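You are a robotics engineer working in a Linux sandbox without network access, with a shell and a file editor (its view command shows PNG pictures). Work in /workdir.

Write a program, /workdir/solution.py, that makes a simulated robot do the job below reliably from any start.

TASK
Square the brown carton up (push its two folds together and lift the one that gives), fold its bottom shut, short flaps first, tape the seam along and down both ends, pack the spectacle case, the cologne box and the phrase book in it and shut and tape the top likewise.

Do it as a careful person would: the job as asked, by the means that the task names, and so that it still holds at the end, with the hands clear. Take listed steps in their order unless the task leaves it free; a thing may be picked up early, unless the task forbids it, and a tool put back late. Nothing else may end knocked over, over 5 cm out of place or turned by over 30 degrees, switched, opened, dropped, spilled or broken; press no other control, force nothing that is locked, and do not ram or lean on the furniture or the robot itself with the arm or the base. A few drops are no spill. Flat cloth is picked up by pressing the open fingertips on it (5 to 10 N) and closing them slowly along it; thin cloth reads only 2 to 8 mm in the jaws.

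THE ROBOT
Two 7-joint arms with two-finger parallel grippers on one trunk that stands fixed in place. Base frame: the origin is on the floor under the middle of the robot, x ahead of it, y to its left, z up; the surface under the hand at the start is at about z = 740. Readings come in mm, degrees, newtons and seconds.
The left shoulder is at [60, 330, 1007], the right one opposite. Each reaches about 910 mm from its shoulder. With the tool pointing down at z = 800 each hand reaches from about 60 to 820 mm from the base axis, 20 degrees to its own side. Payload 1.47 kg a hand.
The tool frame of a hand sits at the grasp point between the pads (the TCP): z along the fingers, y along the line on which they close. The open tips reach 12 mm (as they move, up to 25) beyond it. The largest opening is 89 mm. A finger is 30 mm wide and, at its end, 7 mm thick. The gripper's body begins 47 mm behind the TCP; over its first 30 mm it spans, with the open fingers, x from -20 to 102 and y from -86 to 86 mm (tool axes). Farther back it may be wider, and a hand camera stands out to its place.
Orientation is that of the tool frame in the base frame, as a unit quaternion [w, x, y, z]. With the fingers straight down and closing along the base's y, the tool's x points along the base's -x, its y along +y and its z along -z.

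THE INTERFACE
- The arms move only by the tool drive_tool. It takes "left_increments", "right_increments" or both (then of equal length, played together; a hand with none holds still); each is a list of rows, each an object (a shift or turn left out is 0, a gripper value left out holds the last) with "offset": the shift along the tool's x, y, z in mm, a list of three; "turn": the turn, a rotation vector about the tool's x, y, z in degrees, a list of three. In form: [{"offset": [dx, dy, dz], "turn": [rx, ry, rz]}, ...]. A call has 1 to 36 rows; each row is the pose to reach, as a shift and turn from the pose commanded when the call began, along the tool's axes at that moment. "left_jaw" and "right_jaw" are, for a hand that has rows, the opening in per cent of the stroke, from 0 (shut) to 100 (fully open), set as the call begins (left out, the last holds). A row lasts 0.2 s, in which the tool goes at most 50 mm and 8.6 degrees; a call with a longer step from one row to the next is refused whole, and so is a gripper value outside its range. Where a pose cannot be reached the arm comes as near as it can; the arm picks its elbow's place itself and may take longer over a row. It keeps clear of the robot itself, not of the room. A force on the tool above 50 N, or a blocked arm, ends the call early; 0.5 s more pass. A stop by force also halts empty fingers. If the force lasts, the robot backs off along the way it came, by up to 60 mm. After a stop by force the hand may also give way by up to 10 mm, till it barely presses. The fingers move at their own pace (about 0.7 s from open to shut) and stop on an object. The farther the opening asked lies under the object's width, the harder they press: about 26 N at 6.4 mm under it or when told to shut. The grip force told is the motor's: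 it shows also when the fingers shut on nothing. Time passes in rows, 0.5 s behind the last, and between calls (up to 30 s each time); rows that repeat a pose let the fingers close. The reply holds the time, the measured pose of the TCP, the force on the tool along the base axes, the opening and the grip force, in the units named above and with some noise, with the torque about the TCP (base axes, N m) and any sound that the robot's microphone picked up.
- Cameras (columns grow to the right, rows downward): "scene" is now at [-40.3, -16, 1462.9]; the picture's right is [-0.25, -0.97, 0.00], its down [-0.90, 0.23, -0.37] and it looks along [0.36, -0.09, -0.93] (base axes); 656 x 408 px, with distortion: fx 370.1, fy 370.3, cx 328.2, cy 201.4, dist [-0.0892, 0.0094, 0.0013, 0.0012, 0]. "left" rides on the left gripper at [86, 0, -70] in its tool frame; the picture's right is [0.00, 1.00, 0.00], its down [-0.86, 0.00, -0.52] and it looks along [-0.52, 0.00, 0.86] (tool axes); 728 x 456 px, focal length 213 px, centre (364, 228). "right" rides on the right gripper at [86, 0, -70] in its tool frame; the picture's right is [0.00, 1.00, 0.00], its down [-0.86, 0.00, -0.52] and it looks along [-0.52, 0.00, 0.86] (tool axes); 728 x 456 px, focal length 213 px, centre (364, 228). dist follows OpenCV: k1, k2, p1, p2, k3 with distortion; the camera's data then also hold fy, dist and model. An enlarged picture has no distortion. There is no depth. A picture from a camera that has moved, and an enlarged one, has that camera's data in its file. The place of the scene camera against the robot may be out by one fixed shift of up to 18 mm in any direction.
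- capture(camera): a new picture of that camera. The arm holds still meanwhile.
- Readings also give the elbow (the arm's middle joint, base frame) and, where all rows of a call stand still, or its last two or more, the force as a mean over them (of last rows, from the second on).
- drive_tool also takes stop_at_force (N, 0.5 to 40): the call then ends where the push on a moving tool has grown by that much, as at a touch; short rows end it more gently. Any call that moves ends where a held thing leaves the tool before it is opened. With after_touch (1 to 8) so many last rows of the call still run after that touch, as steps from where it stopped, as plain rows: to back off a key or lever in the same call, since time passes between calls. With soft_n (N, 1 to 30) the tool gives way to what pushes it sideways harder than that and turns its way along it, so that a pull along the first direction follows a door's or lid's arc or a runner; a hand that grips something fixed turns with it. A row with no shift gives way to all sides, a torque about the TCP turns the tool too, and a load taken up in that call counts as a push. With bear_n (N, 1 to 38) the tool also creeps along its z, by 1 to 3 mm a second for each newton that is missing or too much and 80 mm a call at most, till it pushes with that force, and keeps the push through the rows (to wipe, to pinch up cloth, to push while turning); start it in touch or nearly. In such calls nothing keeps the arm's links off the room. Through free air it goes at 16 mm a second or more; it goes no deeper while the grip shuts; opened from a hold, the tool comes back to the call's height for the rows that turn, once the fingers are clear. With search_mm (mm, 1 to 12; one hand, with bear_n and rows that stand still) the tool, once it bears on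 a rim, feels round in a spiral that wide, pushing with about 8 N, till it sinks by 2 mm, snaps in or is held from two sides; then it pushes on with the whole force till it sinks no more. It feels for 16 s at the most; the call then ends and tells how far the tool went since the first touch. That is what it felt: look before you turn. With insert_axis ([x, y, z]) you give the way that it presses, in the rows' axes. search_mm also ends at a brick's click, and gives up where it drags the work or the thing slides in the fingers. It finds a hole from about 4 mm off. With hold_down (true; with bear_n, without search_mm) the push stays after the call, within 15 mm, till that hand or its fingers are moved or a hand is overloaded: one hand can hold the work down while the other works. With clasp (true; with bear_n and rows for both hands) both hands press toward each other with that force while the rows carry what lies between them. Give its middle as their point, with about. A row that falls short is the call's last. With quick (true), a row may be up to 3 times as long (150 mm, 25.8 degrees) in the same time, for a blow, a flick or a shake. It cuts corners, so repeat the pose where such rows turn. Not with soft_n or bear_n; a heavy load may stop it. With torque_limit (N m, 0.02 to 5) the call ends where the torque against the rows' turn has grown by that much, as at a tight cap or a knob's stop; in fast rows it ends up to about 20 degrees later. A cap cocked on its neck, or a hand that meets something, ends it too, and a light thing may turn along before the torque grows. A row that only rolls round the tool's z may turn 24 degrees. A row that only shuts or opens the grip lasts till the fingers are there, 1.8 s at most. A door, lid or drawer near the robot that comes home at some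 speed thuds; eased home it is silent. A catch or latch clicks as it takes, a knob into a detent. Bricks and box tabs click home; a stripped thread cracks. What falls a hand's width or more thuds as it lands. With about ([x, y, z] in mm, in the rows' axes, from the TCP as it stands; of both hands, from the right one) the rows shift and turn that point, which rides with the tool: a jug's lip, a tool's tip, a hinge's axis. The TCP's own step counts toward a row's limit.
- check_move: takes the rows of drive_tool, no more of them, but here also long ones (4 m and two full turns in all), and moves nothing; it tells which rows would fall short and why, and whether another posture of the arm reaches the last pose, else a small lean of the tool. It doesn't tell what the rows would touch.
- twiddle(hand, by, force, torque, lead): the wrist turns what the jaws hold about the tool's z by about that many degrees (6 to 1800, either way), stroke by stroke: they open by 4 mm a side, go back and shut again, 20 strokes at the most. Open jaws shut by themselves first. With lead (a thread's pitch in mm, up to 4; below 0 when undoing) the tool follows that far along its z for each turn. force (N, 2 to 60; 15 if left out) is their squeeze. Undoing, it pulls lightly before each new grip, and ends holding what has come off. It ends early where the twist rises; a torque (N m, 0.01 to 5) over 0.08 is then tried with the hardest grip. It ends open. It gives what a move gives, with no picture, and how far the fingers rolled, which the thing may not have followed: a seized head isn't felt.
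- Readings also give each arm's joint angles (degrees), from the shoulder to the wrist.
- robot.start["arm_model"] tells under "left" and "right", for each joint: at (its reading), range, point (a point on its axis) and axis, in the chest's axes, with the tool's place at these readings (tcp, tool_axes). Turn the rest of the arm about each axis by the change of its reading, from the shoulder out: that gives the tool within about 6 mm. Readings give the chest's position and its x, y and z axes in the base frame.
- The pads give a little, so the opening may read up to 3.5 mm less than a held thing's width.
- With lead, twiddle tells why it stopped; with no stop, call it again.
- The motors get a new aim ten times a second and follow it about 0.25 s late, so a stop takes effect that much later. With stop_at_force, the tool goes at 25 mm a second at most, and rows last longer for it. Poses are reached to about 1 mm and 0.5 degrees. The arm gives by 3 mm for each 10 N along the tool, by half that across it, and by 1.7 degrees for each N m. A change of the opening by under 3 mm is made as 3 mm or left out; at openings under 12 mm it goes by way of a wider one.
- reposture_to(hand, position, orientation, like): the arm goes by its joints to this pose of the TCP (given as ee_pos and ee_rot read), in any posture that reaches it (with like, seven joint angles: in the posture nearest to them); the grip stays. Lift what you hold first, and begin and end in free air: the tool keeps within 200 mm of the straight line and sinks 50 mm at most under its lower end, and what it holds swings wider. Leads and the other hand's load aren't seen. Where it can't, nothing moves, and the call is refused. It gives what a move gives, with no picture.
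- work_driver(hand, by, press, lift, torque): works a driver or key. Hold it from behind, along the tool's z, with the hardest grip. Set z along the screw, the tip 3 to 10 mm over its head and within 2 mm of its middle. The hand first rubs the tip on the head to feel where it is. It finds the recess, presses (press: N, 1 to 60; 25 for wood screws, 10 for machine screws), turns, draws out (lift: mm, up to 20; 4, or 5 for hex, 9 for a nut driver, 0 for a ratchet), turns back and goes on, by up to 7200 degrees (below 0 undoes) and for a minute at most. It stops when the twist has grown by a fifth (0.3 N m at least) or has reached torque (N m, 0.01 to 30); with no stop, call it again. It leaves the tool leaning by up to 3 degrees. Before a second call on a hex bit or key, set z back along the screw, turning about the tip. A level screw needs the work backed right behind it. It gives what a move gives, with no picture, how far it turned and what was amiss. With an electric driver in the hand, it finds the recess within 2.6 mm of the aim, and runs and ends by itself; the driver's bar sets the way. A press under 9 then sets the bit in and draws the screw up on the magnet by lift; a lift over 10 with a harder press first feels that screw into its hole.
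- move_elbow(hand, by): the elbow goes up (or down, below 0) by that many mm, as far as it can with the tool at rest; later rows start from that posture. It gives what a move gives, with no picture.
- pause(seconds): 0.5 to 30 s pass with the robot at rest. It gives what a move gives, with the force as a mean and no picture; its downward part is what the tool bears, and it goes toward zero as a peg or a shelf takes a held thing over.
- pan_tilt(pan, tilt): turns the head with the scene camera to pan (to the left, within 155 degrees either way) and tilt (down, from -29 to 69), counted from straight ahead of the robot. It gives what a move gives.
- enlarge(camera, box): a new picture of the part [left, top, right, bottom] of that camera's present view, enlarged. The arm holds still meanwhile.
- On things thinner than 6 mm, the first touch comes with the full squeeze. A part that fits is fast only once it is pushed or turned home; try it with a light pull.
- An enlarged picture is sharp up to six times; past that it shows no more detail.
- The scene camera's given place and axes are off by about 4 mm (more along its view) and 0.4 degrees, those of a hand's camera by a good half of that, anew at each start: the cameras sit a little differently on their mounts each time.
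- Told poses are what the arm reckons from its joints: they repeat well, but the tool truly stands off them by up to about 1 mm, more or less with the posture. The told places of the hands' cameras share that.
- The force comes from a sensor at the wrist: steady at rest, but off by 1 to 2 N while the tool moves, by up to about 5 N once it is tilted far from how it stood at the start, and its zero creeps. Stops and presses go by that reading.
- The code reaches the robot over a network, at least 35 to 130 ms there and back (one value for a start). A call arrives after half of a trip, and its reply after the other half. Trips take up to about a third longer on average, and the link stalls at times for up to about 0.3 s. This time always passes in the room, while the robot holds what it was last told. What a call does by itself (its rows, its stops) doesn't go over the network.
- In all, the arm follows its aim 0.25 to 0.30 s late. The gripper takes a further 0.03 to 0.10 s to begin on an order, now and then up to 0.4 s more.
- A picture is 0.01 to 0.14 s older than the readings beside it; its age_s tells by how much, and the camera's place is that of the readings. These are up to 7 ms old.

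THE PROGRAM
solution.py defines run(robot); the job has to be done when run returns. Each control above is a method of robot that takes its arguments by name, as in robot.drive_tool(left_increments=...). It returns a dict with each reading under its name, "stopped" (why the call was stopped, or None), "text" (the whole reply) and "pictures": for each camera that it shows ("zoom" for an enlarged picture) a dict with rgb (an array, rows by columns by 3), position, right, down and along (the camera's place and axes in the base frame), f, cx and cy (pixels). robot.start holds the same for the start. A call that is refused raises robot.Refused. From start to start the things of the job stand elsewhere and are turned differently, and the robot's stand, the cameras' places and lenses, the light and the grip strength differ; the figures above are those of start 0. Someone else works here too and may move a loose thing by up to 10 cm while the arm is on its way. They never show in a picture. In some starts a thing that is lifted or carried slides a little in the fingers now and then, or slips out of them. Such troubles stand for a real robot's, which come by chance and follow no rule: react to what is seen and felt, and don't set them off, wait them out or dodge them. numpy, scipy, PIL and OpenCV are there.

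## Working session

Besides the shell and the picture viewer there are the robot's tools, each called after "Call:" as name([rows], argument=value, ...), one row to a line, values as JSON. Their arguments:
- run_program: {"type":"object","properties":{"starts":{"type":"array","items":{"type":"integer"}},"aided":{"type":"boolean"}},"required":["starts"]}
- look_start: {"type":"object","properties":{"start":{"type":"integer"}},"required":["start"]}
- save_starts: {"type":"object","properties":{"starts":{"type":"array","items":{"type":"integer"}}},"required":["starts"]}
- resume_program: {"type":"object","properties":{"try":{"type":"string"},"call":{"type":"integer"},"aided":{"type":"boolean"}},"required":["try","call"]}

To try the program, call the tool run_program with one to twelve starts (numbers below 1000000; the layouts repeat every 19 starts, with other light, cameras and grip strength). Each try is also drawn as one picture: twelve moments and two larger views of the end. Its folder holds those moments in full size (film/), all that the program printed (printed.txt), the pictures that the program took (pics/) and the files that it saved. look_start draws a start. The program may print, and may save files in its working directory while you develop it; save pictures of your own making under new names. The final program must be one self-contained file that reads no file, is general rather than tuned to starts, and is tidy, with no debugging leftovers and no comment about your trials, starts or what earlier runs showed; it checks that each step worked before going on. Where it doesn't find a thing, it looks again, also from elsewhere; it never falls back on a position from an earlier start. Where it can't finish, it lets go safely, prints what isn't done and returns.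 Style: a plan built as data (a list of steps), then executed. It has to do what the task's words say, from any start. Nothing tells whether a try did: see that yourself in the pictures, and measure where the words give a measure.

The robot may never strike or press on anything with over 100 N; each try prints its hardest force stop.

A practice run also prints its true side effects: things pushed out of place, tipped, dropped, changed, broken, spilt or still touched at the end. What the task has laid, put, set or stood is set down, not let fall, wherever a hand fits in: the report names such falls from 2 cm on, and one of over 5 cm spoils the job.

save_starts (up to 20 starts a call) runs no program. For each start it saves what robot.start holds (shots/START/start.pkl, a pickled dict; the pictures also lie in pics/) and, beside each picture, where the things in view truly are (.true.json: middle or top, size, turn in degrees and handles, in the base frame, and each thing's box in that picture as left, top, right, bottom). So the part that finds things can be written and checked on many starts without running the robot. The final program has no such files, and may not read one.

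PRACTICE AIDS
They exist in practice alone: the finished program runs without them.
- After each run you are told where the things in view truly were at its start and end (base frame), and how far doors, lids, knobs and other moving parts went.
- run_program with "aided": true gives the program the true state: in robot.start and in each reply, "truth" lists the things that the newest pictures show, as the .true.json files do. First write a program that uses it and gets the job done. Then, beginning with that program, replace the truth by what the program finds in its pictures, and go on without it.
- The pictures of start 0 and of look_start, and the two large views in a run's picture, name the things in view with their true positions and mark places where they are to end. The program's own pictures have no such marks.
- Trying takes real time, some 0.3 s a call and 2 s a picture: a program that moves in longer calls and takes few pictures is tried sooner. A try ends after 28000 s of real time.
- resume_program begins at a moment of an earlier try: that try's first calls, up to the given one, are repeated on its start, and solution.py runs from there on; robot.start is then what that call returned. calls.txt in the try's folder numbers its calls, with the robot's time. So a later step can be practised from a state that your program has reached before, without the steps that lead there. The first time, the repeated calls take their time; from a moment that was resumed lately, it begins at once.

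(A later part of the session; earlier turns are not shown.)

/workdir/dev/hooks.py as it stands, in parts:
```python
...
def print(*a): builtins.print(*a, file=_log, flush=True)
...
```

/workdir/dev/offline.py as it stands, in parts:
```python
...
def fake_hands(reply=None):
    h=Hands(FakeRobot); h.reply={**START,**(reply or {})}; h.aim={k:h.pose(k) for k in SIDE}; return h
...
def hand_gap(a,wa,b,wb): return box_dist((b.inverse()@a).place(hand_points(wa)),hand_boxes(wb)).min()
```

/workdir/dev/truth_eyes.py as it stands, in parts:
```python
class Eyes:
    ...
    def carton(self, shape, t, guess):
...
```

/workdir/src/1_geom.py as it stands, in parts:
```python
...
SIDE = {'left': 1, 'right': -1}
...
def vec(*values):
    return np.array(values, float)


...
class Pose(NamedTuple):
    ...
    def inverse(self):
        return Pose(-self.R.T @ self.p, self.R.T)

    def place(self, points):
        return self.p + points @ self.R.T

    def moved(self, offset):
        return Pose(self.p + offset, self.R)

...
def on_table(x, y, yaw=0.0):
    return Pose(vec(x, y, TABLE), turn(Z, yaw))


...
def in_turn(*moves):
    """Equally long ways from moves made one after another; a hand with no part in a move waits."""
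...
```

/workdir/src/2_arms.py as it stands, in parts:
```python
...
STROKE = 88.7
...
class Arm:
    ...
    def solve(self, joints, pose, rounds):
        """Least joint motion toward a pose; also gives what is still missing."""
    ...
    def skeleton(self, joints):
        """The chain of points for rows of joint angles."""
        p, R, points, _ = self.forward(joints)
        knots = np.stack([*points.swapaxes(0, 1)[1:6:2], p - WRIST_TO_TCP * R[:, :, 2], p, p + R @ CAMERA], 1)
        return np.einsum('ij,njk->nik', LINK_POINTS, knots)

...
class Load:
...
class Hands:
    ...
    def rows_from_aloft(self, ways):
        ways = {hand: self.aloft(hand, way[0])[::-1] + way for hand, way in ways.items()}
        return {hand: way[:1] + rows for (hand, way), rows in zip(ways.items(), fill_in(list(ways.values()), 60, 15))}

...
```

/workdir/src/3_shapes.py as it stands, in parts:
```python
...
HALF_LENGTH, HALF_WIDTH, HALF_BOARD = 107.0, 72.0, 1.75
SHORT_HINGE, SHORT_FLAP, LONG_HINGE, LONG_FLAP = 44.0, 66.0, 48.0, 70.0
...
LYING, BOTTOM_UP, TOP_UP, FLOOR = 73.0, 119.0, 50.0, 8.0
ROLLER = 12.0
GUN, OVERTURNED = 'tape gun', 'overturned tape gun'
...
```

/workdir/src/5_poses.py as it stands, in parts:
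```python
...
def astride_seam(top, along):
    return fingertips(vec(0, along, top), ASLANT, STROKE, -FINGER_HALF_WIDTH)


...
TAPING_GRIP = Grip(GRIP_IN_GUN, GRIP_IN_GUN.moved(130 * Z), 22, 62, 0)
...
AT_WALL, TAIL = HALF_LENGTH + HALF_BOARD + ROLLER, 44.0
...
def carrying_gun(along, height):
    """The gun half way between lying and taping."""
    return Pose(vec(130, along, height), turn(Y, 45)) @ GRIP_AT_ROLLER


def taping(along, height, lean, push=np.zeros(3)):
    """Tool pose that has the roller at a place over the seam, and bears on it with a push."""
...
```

```bash
cd /workdir && awk '/^== 4/,0' runs/067_start118/log.txt | grep " r q \|short\|Could" | cut -c1-130 | awk '{k=$0; sub(/^ *[0-9]+/,"",k); if(k!=p) print; p=k}' | head -40; grep -h "meet the other arm" runs/0[4-6]*/log.txt | cut -c1-110 | sed -E 's/^ *[0-9]+ //' | sort | uniq -c | sort -rn | head; grep -l "meet the other arm" runs/0[4-6]*/log.txt | tr '\n' ' '; cat runs/067_start118/state4.json
```

```text
   219 r q [ -43    6  -17   92   46   89 -102] fault 0.66
   233 r q [-29 -24   4 100   2 105 -23] fault 0.15
   235 >> left hand would fall short: row 22 (row 22: the arm would meet the other arm; short by 10.0 mm and 0.0 degrees; another 
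Could not tape the bottom: the left arm has no posture for it.
   244 r q [-58   5  -1  81  44  97 -93] fault 0.63
   259 r q [-56 -38   3 123   2  95 -53] fault 0.09
   266 r q [-53  -7   5 100  23 110  46] fault 0.10
   277 r q [ -55    5   -4   93   45   88 -101] fault 0.64
   291 r q [-29 -24   4  99   2 104 -23] fault 0.15
   293 >> left hand would fall short: row 28 (row 28: the arm would meet the other arm; short by 43.0 mm and 0.0 degrees; another 
Could not tape the bottom: the left arm has no posture for it.
   302 r q [-57   5  -2  82  45  97 -93] fault 0.63
   317 r q [-60 -38   5 123   3  95 -55] fault 0.09
   328 r q [-52  -7   4 100  23 110  46] fault 0.10
   339 r q [ -54    6   -5   92   45   88 -101] fault 0.64
   353 r q [-29 -24   4  99   2 104 -23] fault 0.15
   355 >> left hand would fall short: row 28 (row 28: the arm would meet the other arm; short by 43.0 mm and 0.0 degrees; another 
Could not tape the bottom: the left arm has no posture for it.
   364 r q [-58   5  -1  81  44  97 -93] fault 0.63
   379 r q [-60 -38   5 123   3  94 -55] fault 0.09
   390 r q [-53  -7   5 100  23 110  47] fault 0.10
   401 r q [ -55    6   -5   92   45   89 -101] fault 0.64
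   415 r q [-29 -23   4  99   2 104 -23] fault 0.15
   417 >> left hand would fall short: row 28 (row 28: the arm would meet the other arm; short by 43.0 mm and 0.0 degrees; another 
Could not tape the bottom: the left arm has no posture for it.
   426 r q [-58   5  -1  82  44  97 -93] fault 0.63
   441 r q [-60 -39   5 123   3  94 -55] fault 0.09
   452 r q [-55  -7   6  99  23 110  46] fault 0.10
   463 r q [ -56    6   -3   92   44   89 -101] fault 0.64
   477 r q [-29 -24   4  99   2 104 -23] fault 0.15
   479 >> left hand would fall short: row 28 (row 28: the arm would meet the other arm; short by 43.0 mm and 0.0 degrees; another 
Could not tape the bottom: the left arm has no posture for it.
   488 r q [-60   4   0  82  44  96 -94] fault 0.63
   503 r q [-60 -38   5 123   3  95 -55] fault 0.09
   514 r q [-54  -7   6 100  23 110  46] fault 0.10
   525 r q [ -55    5   -4   93   44   88 -101] fault 0.64
   539 r q [-29 -24   4  99   2 104 -23] fault 0.15
   541 >> left hand would fall short: row 28 (row 28: the arm would meet the other arm; short by 43.0 mm and 0.0 degrees; another 
Could not tape the bottom: the left arm has no posture for it.
   552 r q [-56   4  -3  82  45  97 -93] fault 0.63
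     25 >> left hand would fall short: row 28 (row 28: the arm would meet the other arm; short by 43.0 mm and 0
     12 >> right hand would fall short: row 6, 20, 21, 22, 23, 24, 25, 26, 27, 28, 29 (row 6: the arm would meet
      5 >> right hand would fall short: row 8, 20, 21, 22, 23, 24, 25, 26, 27, 28, 29 (row 8: the arm would meet
      5 >> right hand would fall short: row 8, 20, 21, 22, 23, 24, 25, 26, 27, 28, 29 (row 8: the arm would mee
      5 >> right hand would fall short: row 6, 20, 21, 22, 23, 24, 25, 26, 27, 28, 29 (row 6: the arm would mee
      5 >> left hand would fall short: row 8, 9, 10, 11, 12, 13, 14, 15, 16, 17, 18, 19, 20, 21 (row 8: the arm 
      5 >> left hand would fall short: row 8, 9, 10, 11, 12, 13, 14, 15, 16, 17, 18, 19, 20, 21 (row 8: the arm
      5 >> left hand would fall short: row 22 (row 22: the arm would meet the other arm; short by 10.0 mm and 0
      3 >> left hand out of reach, approached as far as the arm can: row 1 (row 1: the arm would meet the other
      2 >> left hand out of reach, approached as far as the arm can: row 2 (row 2: the arm would meet the other
runs/040_start0/log.txt runs/043_start22/log.txt runs/045_start22/log.txt runs/049_start22/log.txt runs/049_start23/log.txt runs/054_start73/log.txt runs/067_start118/log.txt {"n": 213, "shape": "bottom folded", "things": {"tape gun": [631.1612308230535, -571.3148176786987, 37.443184091390926], "spectacle case": [385.37013270247945, 49.86148116622496, 19.305808303905224], "cologne box": [500.08986267638227, -112.03211794585114, -9.768914995726409], "phrase book": [565.3684631224307, -10.462888739363926, 1.8255608934623075]}, "places": {}, "room": [201.9648410412534, 116.26688553526668, 678.9648410412534, -175.0], "carton": [359.83261693271174, -289.72895255884794, -1.8189484649648622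]}
```

```bash
cd /workdir && cat > /tmp/t.py <<'E'
exec(open('/workdir/dev/offline.py').read())
def ways_for(carton,middle):
    top = middle + LONG_HINGE + HALF_BOARD
    seam, low = top + ROLLER, top - TAIL
    way_in = [carrying_gun(-AT_WALL - 60, top + 85), carrying_gun(AT_WALL + 35, top + 85), taping(AT_WALL + 40, top, 0)]
    way_out = [taping(-AT_WALL - 20, low + 10, 36), taping(-AT_WALL - 20, top, 30), way_in[0]]
    aside, hover = astride_seam(top + 58, 45).moved(-100 * X), astride_seam(top + 58, -55)
    ways = in_turn({'right': way_in, 'left': [aside] * 3}, {'left': [hover, astride_seam(top, -55)]},
                       {'right': [taping(AT_WALL + 12, low, 0), taping(AT_WALL, seam, 0), taping(80, seam, 0)]},
                       {'left': [hover, aside]}, {'right': [taping(20, seam, 33), taping(-80, seam, 55)]},
                       {'left': [astride_seam(top + 50, 62), astride_seam(top, 62)]},
                       {'right': [taping(-AT_WALL, seam, 55), taping(-AT_WALL, low, 55)] + way_out})
    return {h:[carton@p for p in w] for h,w in ways.items()}
for c in (on_table(359.8,-289.7,-1.8),on_table(378,-250,-1.8)):
    h=fake_hands(); h.load=Load('right',GUN,TAPING_GRIP,22)
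    rows=h.rows_from_aloft(ways_for(c,BOTTOM_UP)); n=len(rows['left']); picks=np.unique(np.linspace(0,n-1,36).round().astype(int)); print(n)
    q={'left':vec(43,-55,19,159,3,17,14)[None],'right':vec(-29,-24,4,100,2,105,-23)[None]}
    for i in range(n):
        L={}
        for s in SIDE: q[s],m=h.arms[s].solve(q[s],rows[s][i],8); L[s]=h.arms[s].skeleton(q[s])[0]
        g=np.linalg.norm(L['left'][:,None]-L['right'],axis=2); k=np.unravel_index(g.argmin(),g.shape)
        if 16<=np.searchsorted(picks,i)<=31: print(i,'row',np.searchsorted(picks,i)+1 if i in picks else '-',c.inverse().place(rows['left'][i].p).round(),c.inverse().place(rows['right'][i].p).round(),f'link gap {g.min():.0f}',tuple(map(int,k)),f"hand gap {hand_gap(rows['left'][i],STROKE,rows['right'][i],22):.0f}",q['left'][0].astype(int),q['right'][0].astype(int))
    break
E
python3 /tmp/t.py
```

```text
46
20 row - [ -2. -53. 188.] [  3. 195. 366.] link gap 163 (10, 15) hand gap 107 [-71 -46 129 103 -11  -9  51] [-20  24  58  80  10 120  46]
21 row 17 [ -2. -53. 188.] [  3. 167. 322.] link gap 139 (10, 15) hand gap 87 [-71 -46 129 103 -11  -9  51] [-27  20  58  90   9 115  38]
22 row 18 [ -2. -53. 188.] [  3. 155. 378.] link gap 165 (10, 15) hand gap 85 [-71 -46 129 103 -11  -9  51] [-27  20  59  81  10 124  41]
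23 row 19 [ -2. -53. 188.] [  3. 114. 378.] link gap 160 (12, 15) hand gap 69 [-71 -46 129 103 -11  -9  51] [-34  15  59  85   9 126  33]
24 row 20 [ -2. -53. 246.] [  3. 114. 378.] link gap 136 (12, 15) hand gap 49 [-71 -39 129 102 -14  -2  48] [-34  15  59  85   9 126  33]
25 row - [-35. -20. 246.] [  3. 114. 378.] link gap 131 (16, 15) hand gap 51 [-57 -36 118 113 -14  -5  51] [-34  15  59  85   9 126  33]
26 row 21 [-68.  13. 246.] [  3. 114. 378.] link gap 123 (16, 15) hand gap 64 [-43 -35 107 123 -14  -7  53] [-34  15  59  85   9 126  33]
27 row 22 [-102.   47.  246.] [  3. 114. 378.] link gap 131 (16, 15) hand gap 76 [-28 -35  96 132 -13  -8  54] [-34  15  59  85   9 126  33]
28 row 23 [-102.   47.  246.] [  3.  56. 373.] link gap 120 (16, 15) hand gap 66 [-28 -35  96 132 -13  -8  54] [-48   8  59  91  13 125  13]
29 row - [-102.   47.  246.] [  3.  -1. 369.] link gap 135 (16, 15) hand gap 76 [-28 -35  96 132 -13  -8  54] [-58   7  56  94  14 127  -3]
30 row 24 [-102.   47.  246.] [  3. -59. 364.] link gap 169 (16, 15) hand gap 114 [-28 -35  96 132 -13  -8  54] [-63  11  53  93  12 129 -15]
31 row 25 [-102.   47.  246.] [   3. -113.  350.] link gap 208 (14, 0) hand gap 157 [-28 -35  96 132 -13  -8  54] [-66  17  50  90   9 131 -23]
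32 row 26 [-102.   47.  246.] [   3. -168.  336.] link gap 208 (14, 0) hand gap 194 [-28 -35  96 132 -13  -8  54] [-68  26  48  84   5 134 -29]
33 row 27 [-102.   47.  246.] [   3. -222.  321.] link gap 208 (14, 0) hand gap 231 [-28 -35  96 132 -13  -8  54] [-68  36  46  75   1 140 -33]
34 row - [-52.  55. 242.] [   3. -222.  321.] link gap 250 (13, 0) hand gap 218 [-39 -32 101 131 -16 -13  51] [-68  36  46  75   1 140 -33]
35 row 28 [ -2.  64. 238.] [   3. -222.  321.] link gap 292 (13, 0) hand gap 217 [-53 -30 108 128 -19 -16  49] [-68  36  46  75   1 140 -33]
36 row 29 [ -2.  64. 188.] [   3. -222.  321.] link gap 289 (12, 0) hand gap 239 [-58 -38 113 129 -16 -23  52] [-68  36  46  75   1 140 -33]
37 row 30 [ -2.  64. 188.] [   3. -263.  321.] link gap 289 (12, 0) hand gap 274 [-58 -38 113 129 -16 -23  52] [-66  42  45  64  -4 145 -35]
38 row - [ -2.  64. 188.] [   3. -263.  265.] link gap 289 (12, 0) hand gap 254 [-58 -38 113 129 -16 -23  52] [-68  44  45  72  -6 137 -38]
39 row 31 [ -2.  64. 188.] [   3. -246.  290.] link gap 289 (12, 0) hand gap 245 [-58 -38 113 129 -16 -23  52] [-68  36  46  77  -7 134 -33]
40 row 32 [ -2.  64. 188.] [   3. -229.  314.] link gap 289 (12, 0) hand gap 238 [-58 -38 113 129 -16 -23  52] [-67  29  47  80  -7 133 -29]
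```

```bash
cd /workdir; ls; wc -l src/*.py
```

```text
dev
pics
runs
shots
solution.py
src
start0
  160 src/1_geom.py
  360 src/2_arms.py
  116 src/3_shapes.py
  229 src/4_eyes.py
  141 src/5_poses.py
  659 src/6_job.py
 1665 total
```

```bash
cd /workdir; cat src/2_arms.py
```

```text
# ------------------------------------------------------------------ the arms

STROKE = 88.7
FINGER_HALF_WIDTH, FINGER_THICKNESS = 15.0, 7.0
WRIST_TO_TCP, EASY_REACH = 247.0, 625.0
TRAVEL_HEIGHT, MIDLINE, ELBOW_ROOM = TABLE + 390, -230.0, 220.0
TOLERABLE, HOPELESS = 1.5, 20.0    # as faults
MAST = np.linspace(vec(-90, 0, TABLE), vec(-60, 0, TABLE + 720), 12)
CAMERA = vec(90, 0, -80)
# An arm is reckoned as a chain of points from the shoulder over the TCP to the camera.
ELBOW, WRIST, GRIPPER, TCP = 4, 10, 12, 15
LINK_POINTS = np.array([np.interp(np.arange(17), [0, ELBOW, WRIST, 11, TCP, 16], knot) for knot in np.eye(6)]).T


def tip_reach(opening):
    """How far the fingertips stand out beyond the TCP."""
    return float(np.interp(opening, [0, 20, 44.5, 55, 64, STROKE], [24.5, 25.2, 23.7, 22.3, 20.6, 12.3]))


def fingertips(point, R, opening, x=0.0, y=0.0):
    """Tool pose that has the spot (x, y) of the fingertips' plane at a point."""
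    return Pose(point - R @ vec(x, y, tip_reach(opening)), R)


def hand_parts(opening):
    """Boxes round the gripper's body, its camera, its fingers and their knuckles."""
    half = opening / 2
    finger = [block((-17, 17), (half - 2, half + 14), (-22, tip_reach(opening) + 2)),
              block((-16, 16), (half, half + 45), (-55, -30))]
    return [block((-45, 31), (-56, 56), (-68, -46)), block((65, 110), (-20, 20), (-105, -60)),
            *[part * vec(1, side, 1) for side in (1, -1) for part in finger]]


def fault(margin, comfortable):
    """Nothing for a comfortable margin, one for no margin, and steeply more beyond."""
    return np.maximum(1 - margin / comfortable, 0) ** 4


class Postures(NamedTuple):
    """Postures in which an arm can begin a way."""
    faults: np.ndarray
    joints: np.ndarray
    links: np.ndarray    # by posture, moment and point of the chain


class Arm:
    """Kinematics of one arm, to choose a posture that lasts through a whole way."""

    def __init__(self, start, hand):
        model, chest = start['arm_model'][hand], np.array(start['chest axes'])
        self.side = SIDE[hand]
        self.at, self.limits = np.array(model['at']), np.array(model['range'])
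        self.points = start['chest position'] + np.array(model['point']) @ chest
        self.axes = np.array([unit(a) for a in np.array(model['axis']) @ chest])
        self.tool = Pose(start['chest position'] + np.array(model['tcp']) @ chest,
                         (np.array(model['tool_axes']) @ chest).T)
        self.seeds = np.random.default_rng(0).uniform(
            [-120, -50, -120, 70, -90, -20, -160], [120, 50, 120, 160, 90, 110, 160], (120, 7))

    def in_reach(self, pose):
        """The pose, drawn toward the shoulder as far as the arm's length asks."""
        out = pose.place(-WRIST_TO_TCP * Z) - self.points[1]
        reach = EASY_REACH + 50 * np.linalg.norm(np.cross(unit(out), pose.R[:, 2])) ** 2
        excess = np.linalg.norm(out[:2]) - math.sqrt(max(reach ** 2 - out[2] ** 2, 0))
        return pose.moved(-max(excess, 0) * unit(out * (X + Y)))

    def forward(self, joints):
        """TCP, tool axes, joint points and joint axes for rows of joint angles."""
        R, t = np.tile(np.eye(3), (len(joints), 1, 1)), np.zeros((len(joints), 3))
        points, directions = [], []
        for point, axis, angle in zip(self.points, self.axes, np.radians(joints - self.at).T):
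            points.append(R @ point + t)
            directions.append(R @ axis)
            R = R @ Rotation.from_rotvec(angle[:, None] * axis).as_matrix()
            t = points[-1] - R @ point
        return R @ self.tool.p + t, R @ self.tool.R, np.stack(points, 1), np.stack(directions, 1)

    def solve(self, joints, pose, rounds):
        """Least joint motion toward a pose; also gives what is still missing."""
        for _ in range(rounds):
            p, R, points, directions = self.forward(joints)
            error = np.hstack([pose.p - p, 300 * Rotation.from_matrix(pose.R @ R.swapaxes(1, 2)).as_rotvec()])
            jacobian = np.concatenate([np.cross(directions, p[:, None] - points), 300 * directions], 2)
            gram = jacobian.swapaxes(1, 2) @ jacobian + 100 * np.eye(6)
            change = np.degrees(jacobian @ np.linalg.solve(gram, error[..., None]))[..., 0]
            change *= np.minimum(1, 20 / (np.abs(change).max(1, keepdims=True) + 1e-9))
            joints = np.clip(joints + change, *self.limits.T)
        return joints, np.linalg.norm(error, axis=1)

    def skeleton(self, joints):
        """The chain of points for rows of joint angles."""
        p, R, points, _ = self.forward(joints)
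        knots = np.stack([*points.swapaxes(0, 1)[1:6:2], p - WRIST_TO_TCP * R[:, :, 2], p, p + R @ CAMERA], 1)
        return np.einsum('ij,njk->nik', LINK_POINTS, knots)

    @staticmethod
    def crowding(links, room):
        """How badly the links come near the furniture, the arm's own column and the mast."""
        arm = links[:, :, ELBOW:GRIPPER + 2]
        beside_column = links[:, :, WRIST] - links[:, :, 0]
        beside_column[..., 2] = np.maximum(beside_column[..., 2], 0)
        return (fault((arm[..., 2] - 50 - np.maximum(room.height(arm, 62), TABLE + 60)).min((1, 2)), 60)
                + fault(np.linalg.norm(beside_column, axis=2).min(1) - 140, 60)
                + fault(np.linalg.norm(arm[..., None, :] - MAST, axis=4).min((1, 2, 3)) - 95, 60))

    def postures(self, rows, present, room, settled):
        """Plays the rows from many postures, or from the present one alone, and keeps the best."""
        first = present[None]
        if not settled:
            first, missing = self.solve(np.vstack([first, self.seeds]), rows[0], 40)
            first = first[missing <= max(2, missing.min())]
        joints, links, to_limit, short = first, [], [], []
        for pose in rows:
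            joints, missing = self.solve(joints, pose, 4)
            links.append(self.skeleton(joints))
            to_limit.append(np.minimum(joints - self.limits[:, 0], self.limits[:, 1] - joints).min(1))
            short.append(missing)
        links = np.stack(links, 1)
        faults = (fault(np.min(to_limit, 0) - 4, 30) + np.max(short, 0) / 2 + self.crowding(links, room)
                  + (first[:, 2] / 200) ** 2 + np.abs(first - present).sum(1) / 2000)
        best = np.argsort(faults)[:30]
        return Postures(faults[best], first[best], links[best].astype(np.float32))


class Grip(NamedTuple):
    tool: Pose       # in the thing's frame
    hover: Pose      # from where the hand's camera looks for the thing
    width: float     # of the thing between the pads
    wide: float      # the opening on the way down
    tight: float     # the opening that is asked for to hold it
    firm: bool = True    # whether the thing keeps its pose between the pads


@dataclass
class Load:
    hand: str
    name: str
    grip: Grip
    opening: float
    first_seen: Pose = None    # the thing in the tool's frame, before it was lifted
    slid: Pose = STILL         # what the tool has to make up for since then


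class Hands:
    """Moves both hands through poses given in the base frame."""

    def __init__(self, robot):
        self.robot, self.reply = robot, robot.start
        self.arms = {hand: Arm(robot.start, hand) for hand in SIDE}
        self.aim = {hand: self.pose(hand) for hand in SIDE}
        self.zero = {hand: np.zeros(3) for hand in SIDE}
        self.load = None

    def call(self, name, **arguments):
        try:
            reply = getattr(self.robot, name)(**arguments)
        except self.robot.Refused as refusal:
            raise Trouble(f'{name} was refused: {refusal}') from refusal
        if 'left_ee_pos' in reply:
            self.reply = reply
        return reply

    def pose(self, hand):
        w, x, y, z = self.reply[hand + '_ee_rot']
        return Pose(np.array(self.reply[hand + '_ee_pos']), Rotation.from_quat([x, y, z, w]).as_matrix())

    def joints(self, hand):
        return np.array(self.reply[hand + '_joint angles'])

    def opening(self, hand):
        return self.reply[hand + '_width']

    def force(self, hand):
        return np.array(self.reply[hand + '_contact_force']) - self.zero[hand]

    def wait(self, seconds):
        self.call('pause', seconds=seconds)

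    def tare(self, *hands):
        self.wait(0.5)
        for hand in hands:
            self.zero[hand] = self.zero[hand] + self.force(hand)

    def increments(self, rows):
        def from_aim(aim, poses):
            return [{'offset': (aim.inverse() @ pose).p.tolist(), 'turn': rotation.tolist()}
                    for pose, rotation in zip(poses, running_turns(aim.R, [pose.R for pose in poses]))]

        return {hand + '_increments': from_aim(self.aim[hand], poses) for hand, poses in rows.items()}

    def play(self, rows, openings=None, **options):
        """Plays equally long lists of poses; tells whether a touch ended them."""
        count = len(next(iter(rows.values())))
        jaws = {hand + '_jaw': min(100.0, 100 * width / STROKE) for hand, width in (openings or {}).items()}
        for first in range(0, count, 36):
            increments = self.increments({hand: poses[first:first + 36] for hand, poses in rows.items()})
            reply = self.call('drive_tool', **increments, **(jaws if first == 0 else {}), **options)
            stop = reply['stopped'] or ('a pose is out of reach' if 'out of reach' in reply['text'] else None)
            wanted = {hand: rows.get(hand, [self.aim[hand]] * count) for hand in SIDE}
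            self.aim = {hand: self.pose(hand) if stop else wanted[hand][:first + 36][-1] for hand in SIDE}
            self.check_load()
            if stop and 'changed' in stop:
                return True
            if stop:
                # Open fingers that come off the flaps are reported like a lost load.
                where = re.search(r'stopped in row (\d+) .*the held thing left', reply['text'])
                if not where:
                    raise Hindered(stop)
                row = min(first + int(where[1]), count) - 1
                return self.move({hand: poses[row:] for hand, poses in wanted.items()}, 45, 8, **options)
        return False

    def grip(self, hand, name, grip):
        self.set_jaws({hand: grip.tight})
        self.load = Load(hand, name, grip, self.opening(hand))

    def let_go(self, opening):
        hand, self.load = self.load.hand, None
        self.set_jaws({hand: opening})

    def holds(self, hand):
        return self.load is not None and self.load.hand == hand

    def slid(self, hand):
        return self.load.slid if self.holds(hand) else STILL

    def check_load(self):
        load = self.load
        if load and self.opening(load.hand) < load.opening - 3.5:
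            self.load = None
            raise Trouble(f'the {load.name} slipped out of the fingers')

    def ease_off(self):
        """Gives way to whatever the hands bear on."""
        for _ in range(4):
            pushes = {hand: self.force(hand) for hand in SIDE if np.linalg.norm(self.force(hand)) > 9}
            if pushes:
                self.shift({hand: 8 * unit(push) for hand, push in pushes.items()}, 4)

    def move(self, ways, step=35, twist=7, openings=None, **options):
        """Takes each hand through its pose or list of poses."""
        ways = {hand: [self.aim[hand]] + as_way(way) for hand, way in ways.items()}
        return self.play(dict(zip(ways, fill_in(list(ways.values()), step, twist))), openings, **options)

    def feel_way(self, ways, step=15):
        """Moves slowly where nothing should be met."""
        require(not self.move(ways, step, stop_at_force=10), 'something is in the way')

    def shift(self, offsets, step=35, **options):
        return self.move({hand: self.aim[hand].moved(offset) for hand, offset in offsets.items()}, step, **options)

    def set_jaws(self, openings):
        self.play({hand: [self.aim[hand]] for hand in openings}, openings)

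    def press(self, directions, newtons, stiffness, reach=25):
        """Feeds each hand along its direction till it pushes with that force."""
        fed = dict.fromkeys(directions, 0.0)
        for _ in range(14):
            lack = {hand: newtons + self.force(hand) @ way for hand, way in directions.items()}
            if max(map(abs, lack.values())) < 0.7 + 0.1 * newtons:
                return
            feed = {hand: float(np.clip(lack[hand] / stiffness, -6, 6)) for hand in directions}
            fed = {hand: fed[hand] + feed[hand] for hand in directions}
            require(max(fed.values()) < reach, 'nothing pushes back where the carton should be')
            self.play({hand: [self.aim[hand].moved(feed[hand] * way * part) for part in (0.5, 1, 1, 1)]
                       for hand, way in directions.items()})
        raise Trouble('the push does not settle')

    def aloft(self, hand, pose):
        """The pose at a height where neither hand nor load can swing into anything, and that on its own side."""
        over = pose.at_height(TRAVEL_HEIGHT + (80 if self.holds(hand) else 0))
        intrusion = max(0, ELBOW_ROOM - SIDE[hand] * (pose.p[1] - MIDLINE))
        return [self.arms[hand].in_reach(over.moved(aside * SIDE[hand] * Y)) for aside in (0, intrusion)]

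    def withdraw(self, **options):
        """Takes both hands straight up and then apart; where the arms hinder each other, a little apart first."""
        for sidestep in (0, 40, 80):
            first = {hand: self.aim[hand].moved(sidestep * vec(0, side, 0.3)) for hand, side in SIDE.items()}
            ways = {hand: [pose] + self.aloft(hand, pose) for hand, pose in first.items()}
            ways = {hand: way for hand, way in ways.items() if self.aim[hand].gap(way[-1])[0] > 2}
            with suppress(Hindered):
                if not (ways and self.move(ways, 45, **options)):
                    return
            self.ease_off()
        raise Trouble('the hands cannot be withdrawn')

    def back_out(self):
        """Withdraws by feel, as it is not known what the hands are near."""
        self.ease_off()
        self.withdraw(stop_at_force=15)

    def rows_from_aloft(self, ways):
        ways = {hand: self.aloft(hand, way[0])[::-1] + way for hand, way in ways.items()}
        return {hand: way[:1] + rows for (hand, way), rows in zip(ways.items(), fill_in(list(ways.values()), 60, 15))}

    def fault_of(self, hand, way, room):
        """How badly a way suits an arm that has the room to itself."""
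        rows = self.rows_from_aloft({hand: way})[hand]
        return self.arms[hand].postures(rows, self.joints(hand), room, False).faults[0]

    def rank_postures(self, hand, rows, room, settled):
        """An arm's postures for rows that are played beside the other arm's, and their faults."""
        own, other = (self.arms[side].postures(rows.get(side, [self.aim[side]]), self.joints(side), room, fixed)
                      for side, fixed in ((hand, False), (OTHER[hand], OTHER[hand] in settled)))
        faults = own.faults.copy()
        for i, links in enumerate(own.links):
            gaps = np.linalg.norm(links[:, 2:, None] - other.links[:, :, None, 2:], axis=4)
            gaps[:, :, GRIPPER - 1:, GRIPPER - 1:] = np.inf
            faults[i] += np.min(fault(gaps.min((1, 2, 3)) - 95, 70) + other.faults - other.faults.min())
        return own.joints, faults

    def reposture(self, hand, pose, joints):
        """Tells whether the arm got to the pose, if not in that posture then in its present one."""
        x, y, z, w = Rotation.from_matrix(pose.R).as_quat().tolist()
        try:
            reply = self.call('reposture_to', hand=hand, position=pose.p.tolist(), orientation=[w, x, y, z],
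                              like=joints.tolist())
        except Trouble:
            if self.falling_short({hand: [pose]}):
                return False
            self.move({hand: pose}, 45)
            return True
        self.aim[hand] = self.pose(hand) if reply['stopped'] else pose
        self.check_load()
        require(not reply['stopped'], reply['stopped'])
        return True

    def falling_short(self, rows):
        """The hands that could not play their rows to the end."""
        picks = np.unique(np.linspace(0, len(next(iter(rows.values()))) - 1, 36).round().astype(int))
        reply = self.call('check_move', **self.increments({hand: [rows[hand][i] for i in picks] for hand in rows}))
        return [hand for hand in rows if f'{hand} hand would fall short' in reply['text']]

    def begin(self, ways, room):
        """Brings hands high over the first poses of their ways, in postures that last all along."""
        self.withdraw()
        rows, tried = self.rows_from_aloft(ways), {hand: [] for hand in ways}
        unfit = list(ways)
        for _ in range(5):
            for hand in unfit.copy():
                joints, faults = self.rank_postures(hand, rows, room, SIDE.keys() - set(unfit))
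                require(faults.min() < HOPELESS, f'the {hand} arm cannot get there')
                faults += sum(0.5 * (np.abs(joints - earlier).max(1) < 25) for earlier in tried[hand])
                tried[hand].append(joints[faults.argmin()])
                if self.reposture(hand, rows[hand][0], tried[hand][-1]):
                    unfit.remove(hand)
            unfit = unfit or self.falling_short(rows)
            if not unfit:
                self.move({hand: self.aloft(hand, way[0])[0] for hand, way in ways.items()}, 45)
                return
        raise Trouble(f'the {unfit[0]} arm has no posture for it')

    def outlines(self):
        """Convex bodies that enclose both arms."""
        bodies, cube = [], block(*[(-52, 52)] * 3)
        for hand, arm in self.arms.items():
            bodies += [self.pose(hand).place(part) for part in hand_parts(self.opening(hand))]
            bodies += [point + cube for point in arm.skeleton(self.joints(hand)[None])[0, :TCP - 1]]
        return bodies
```

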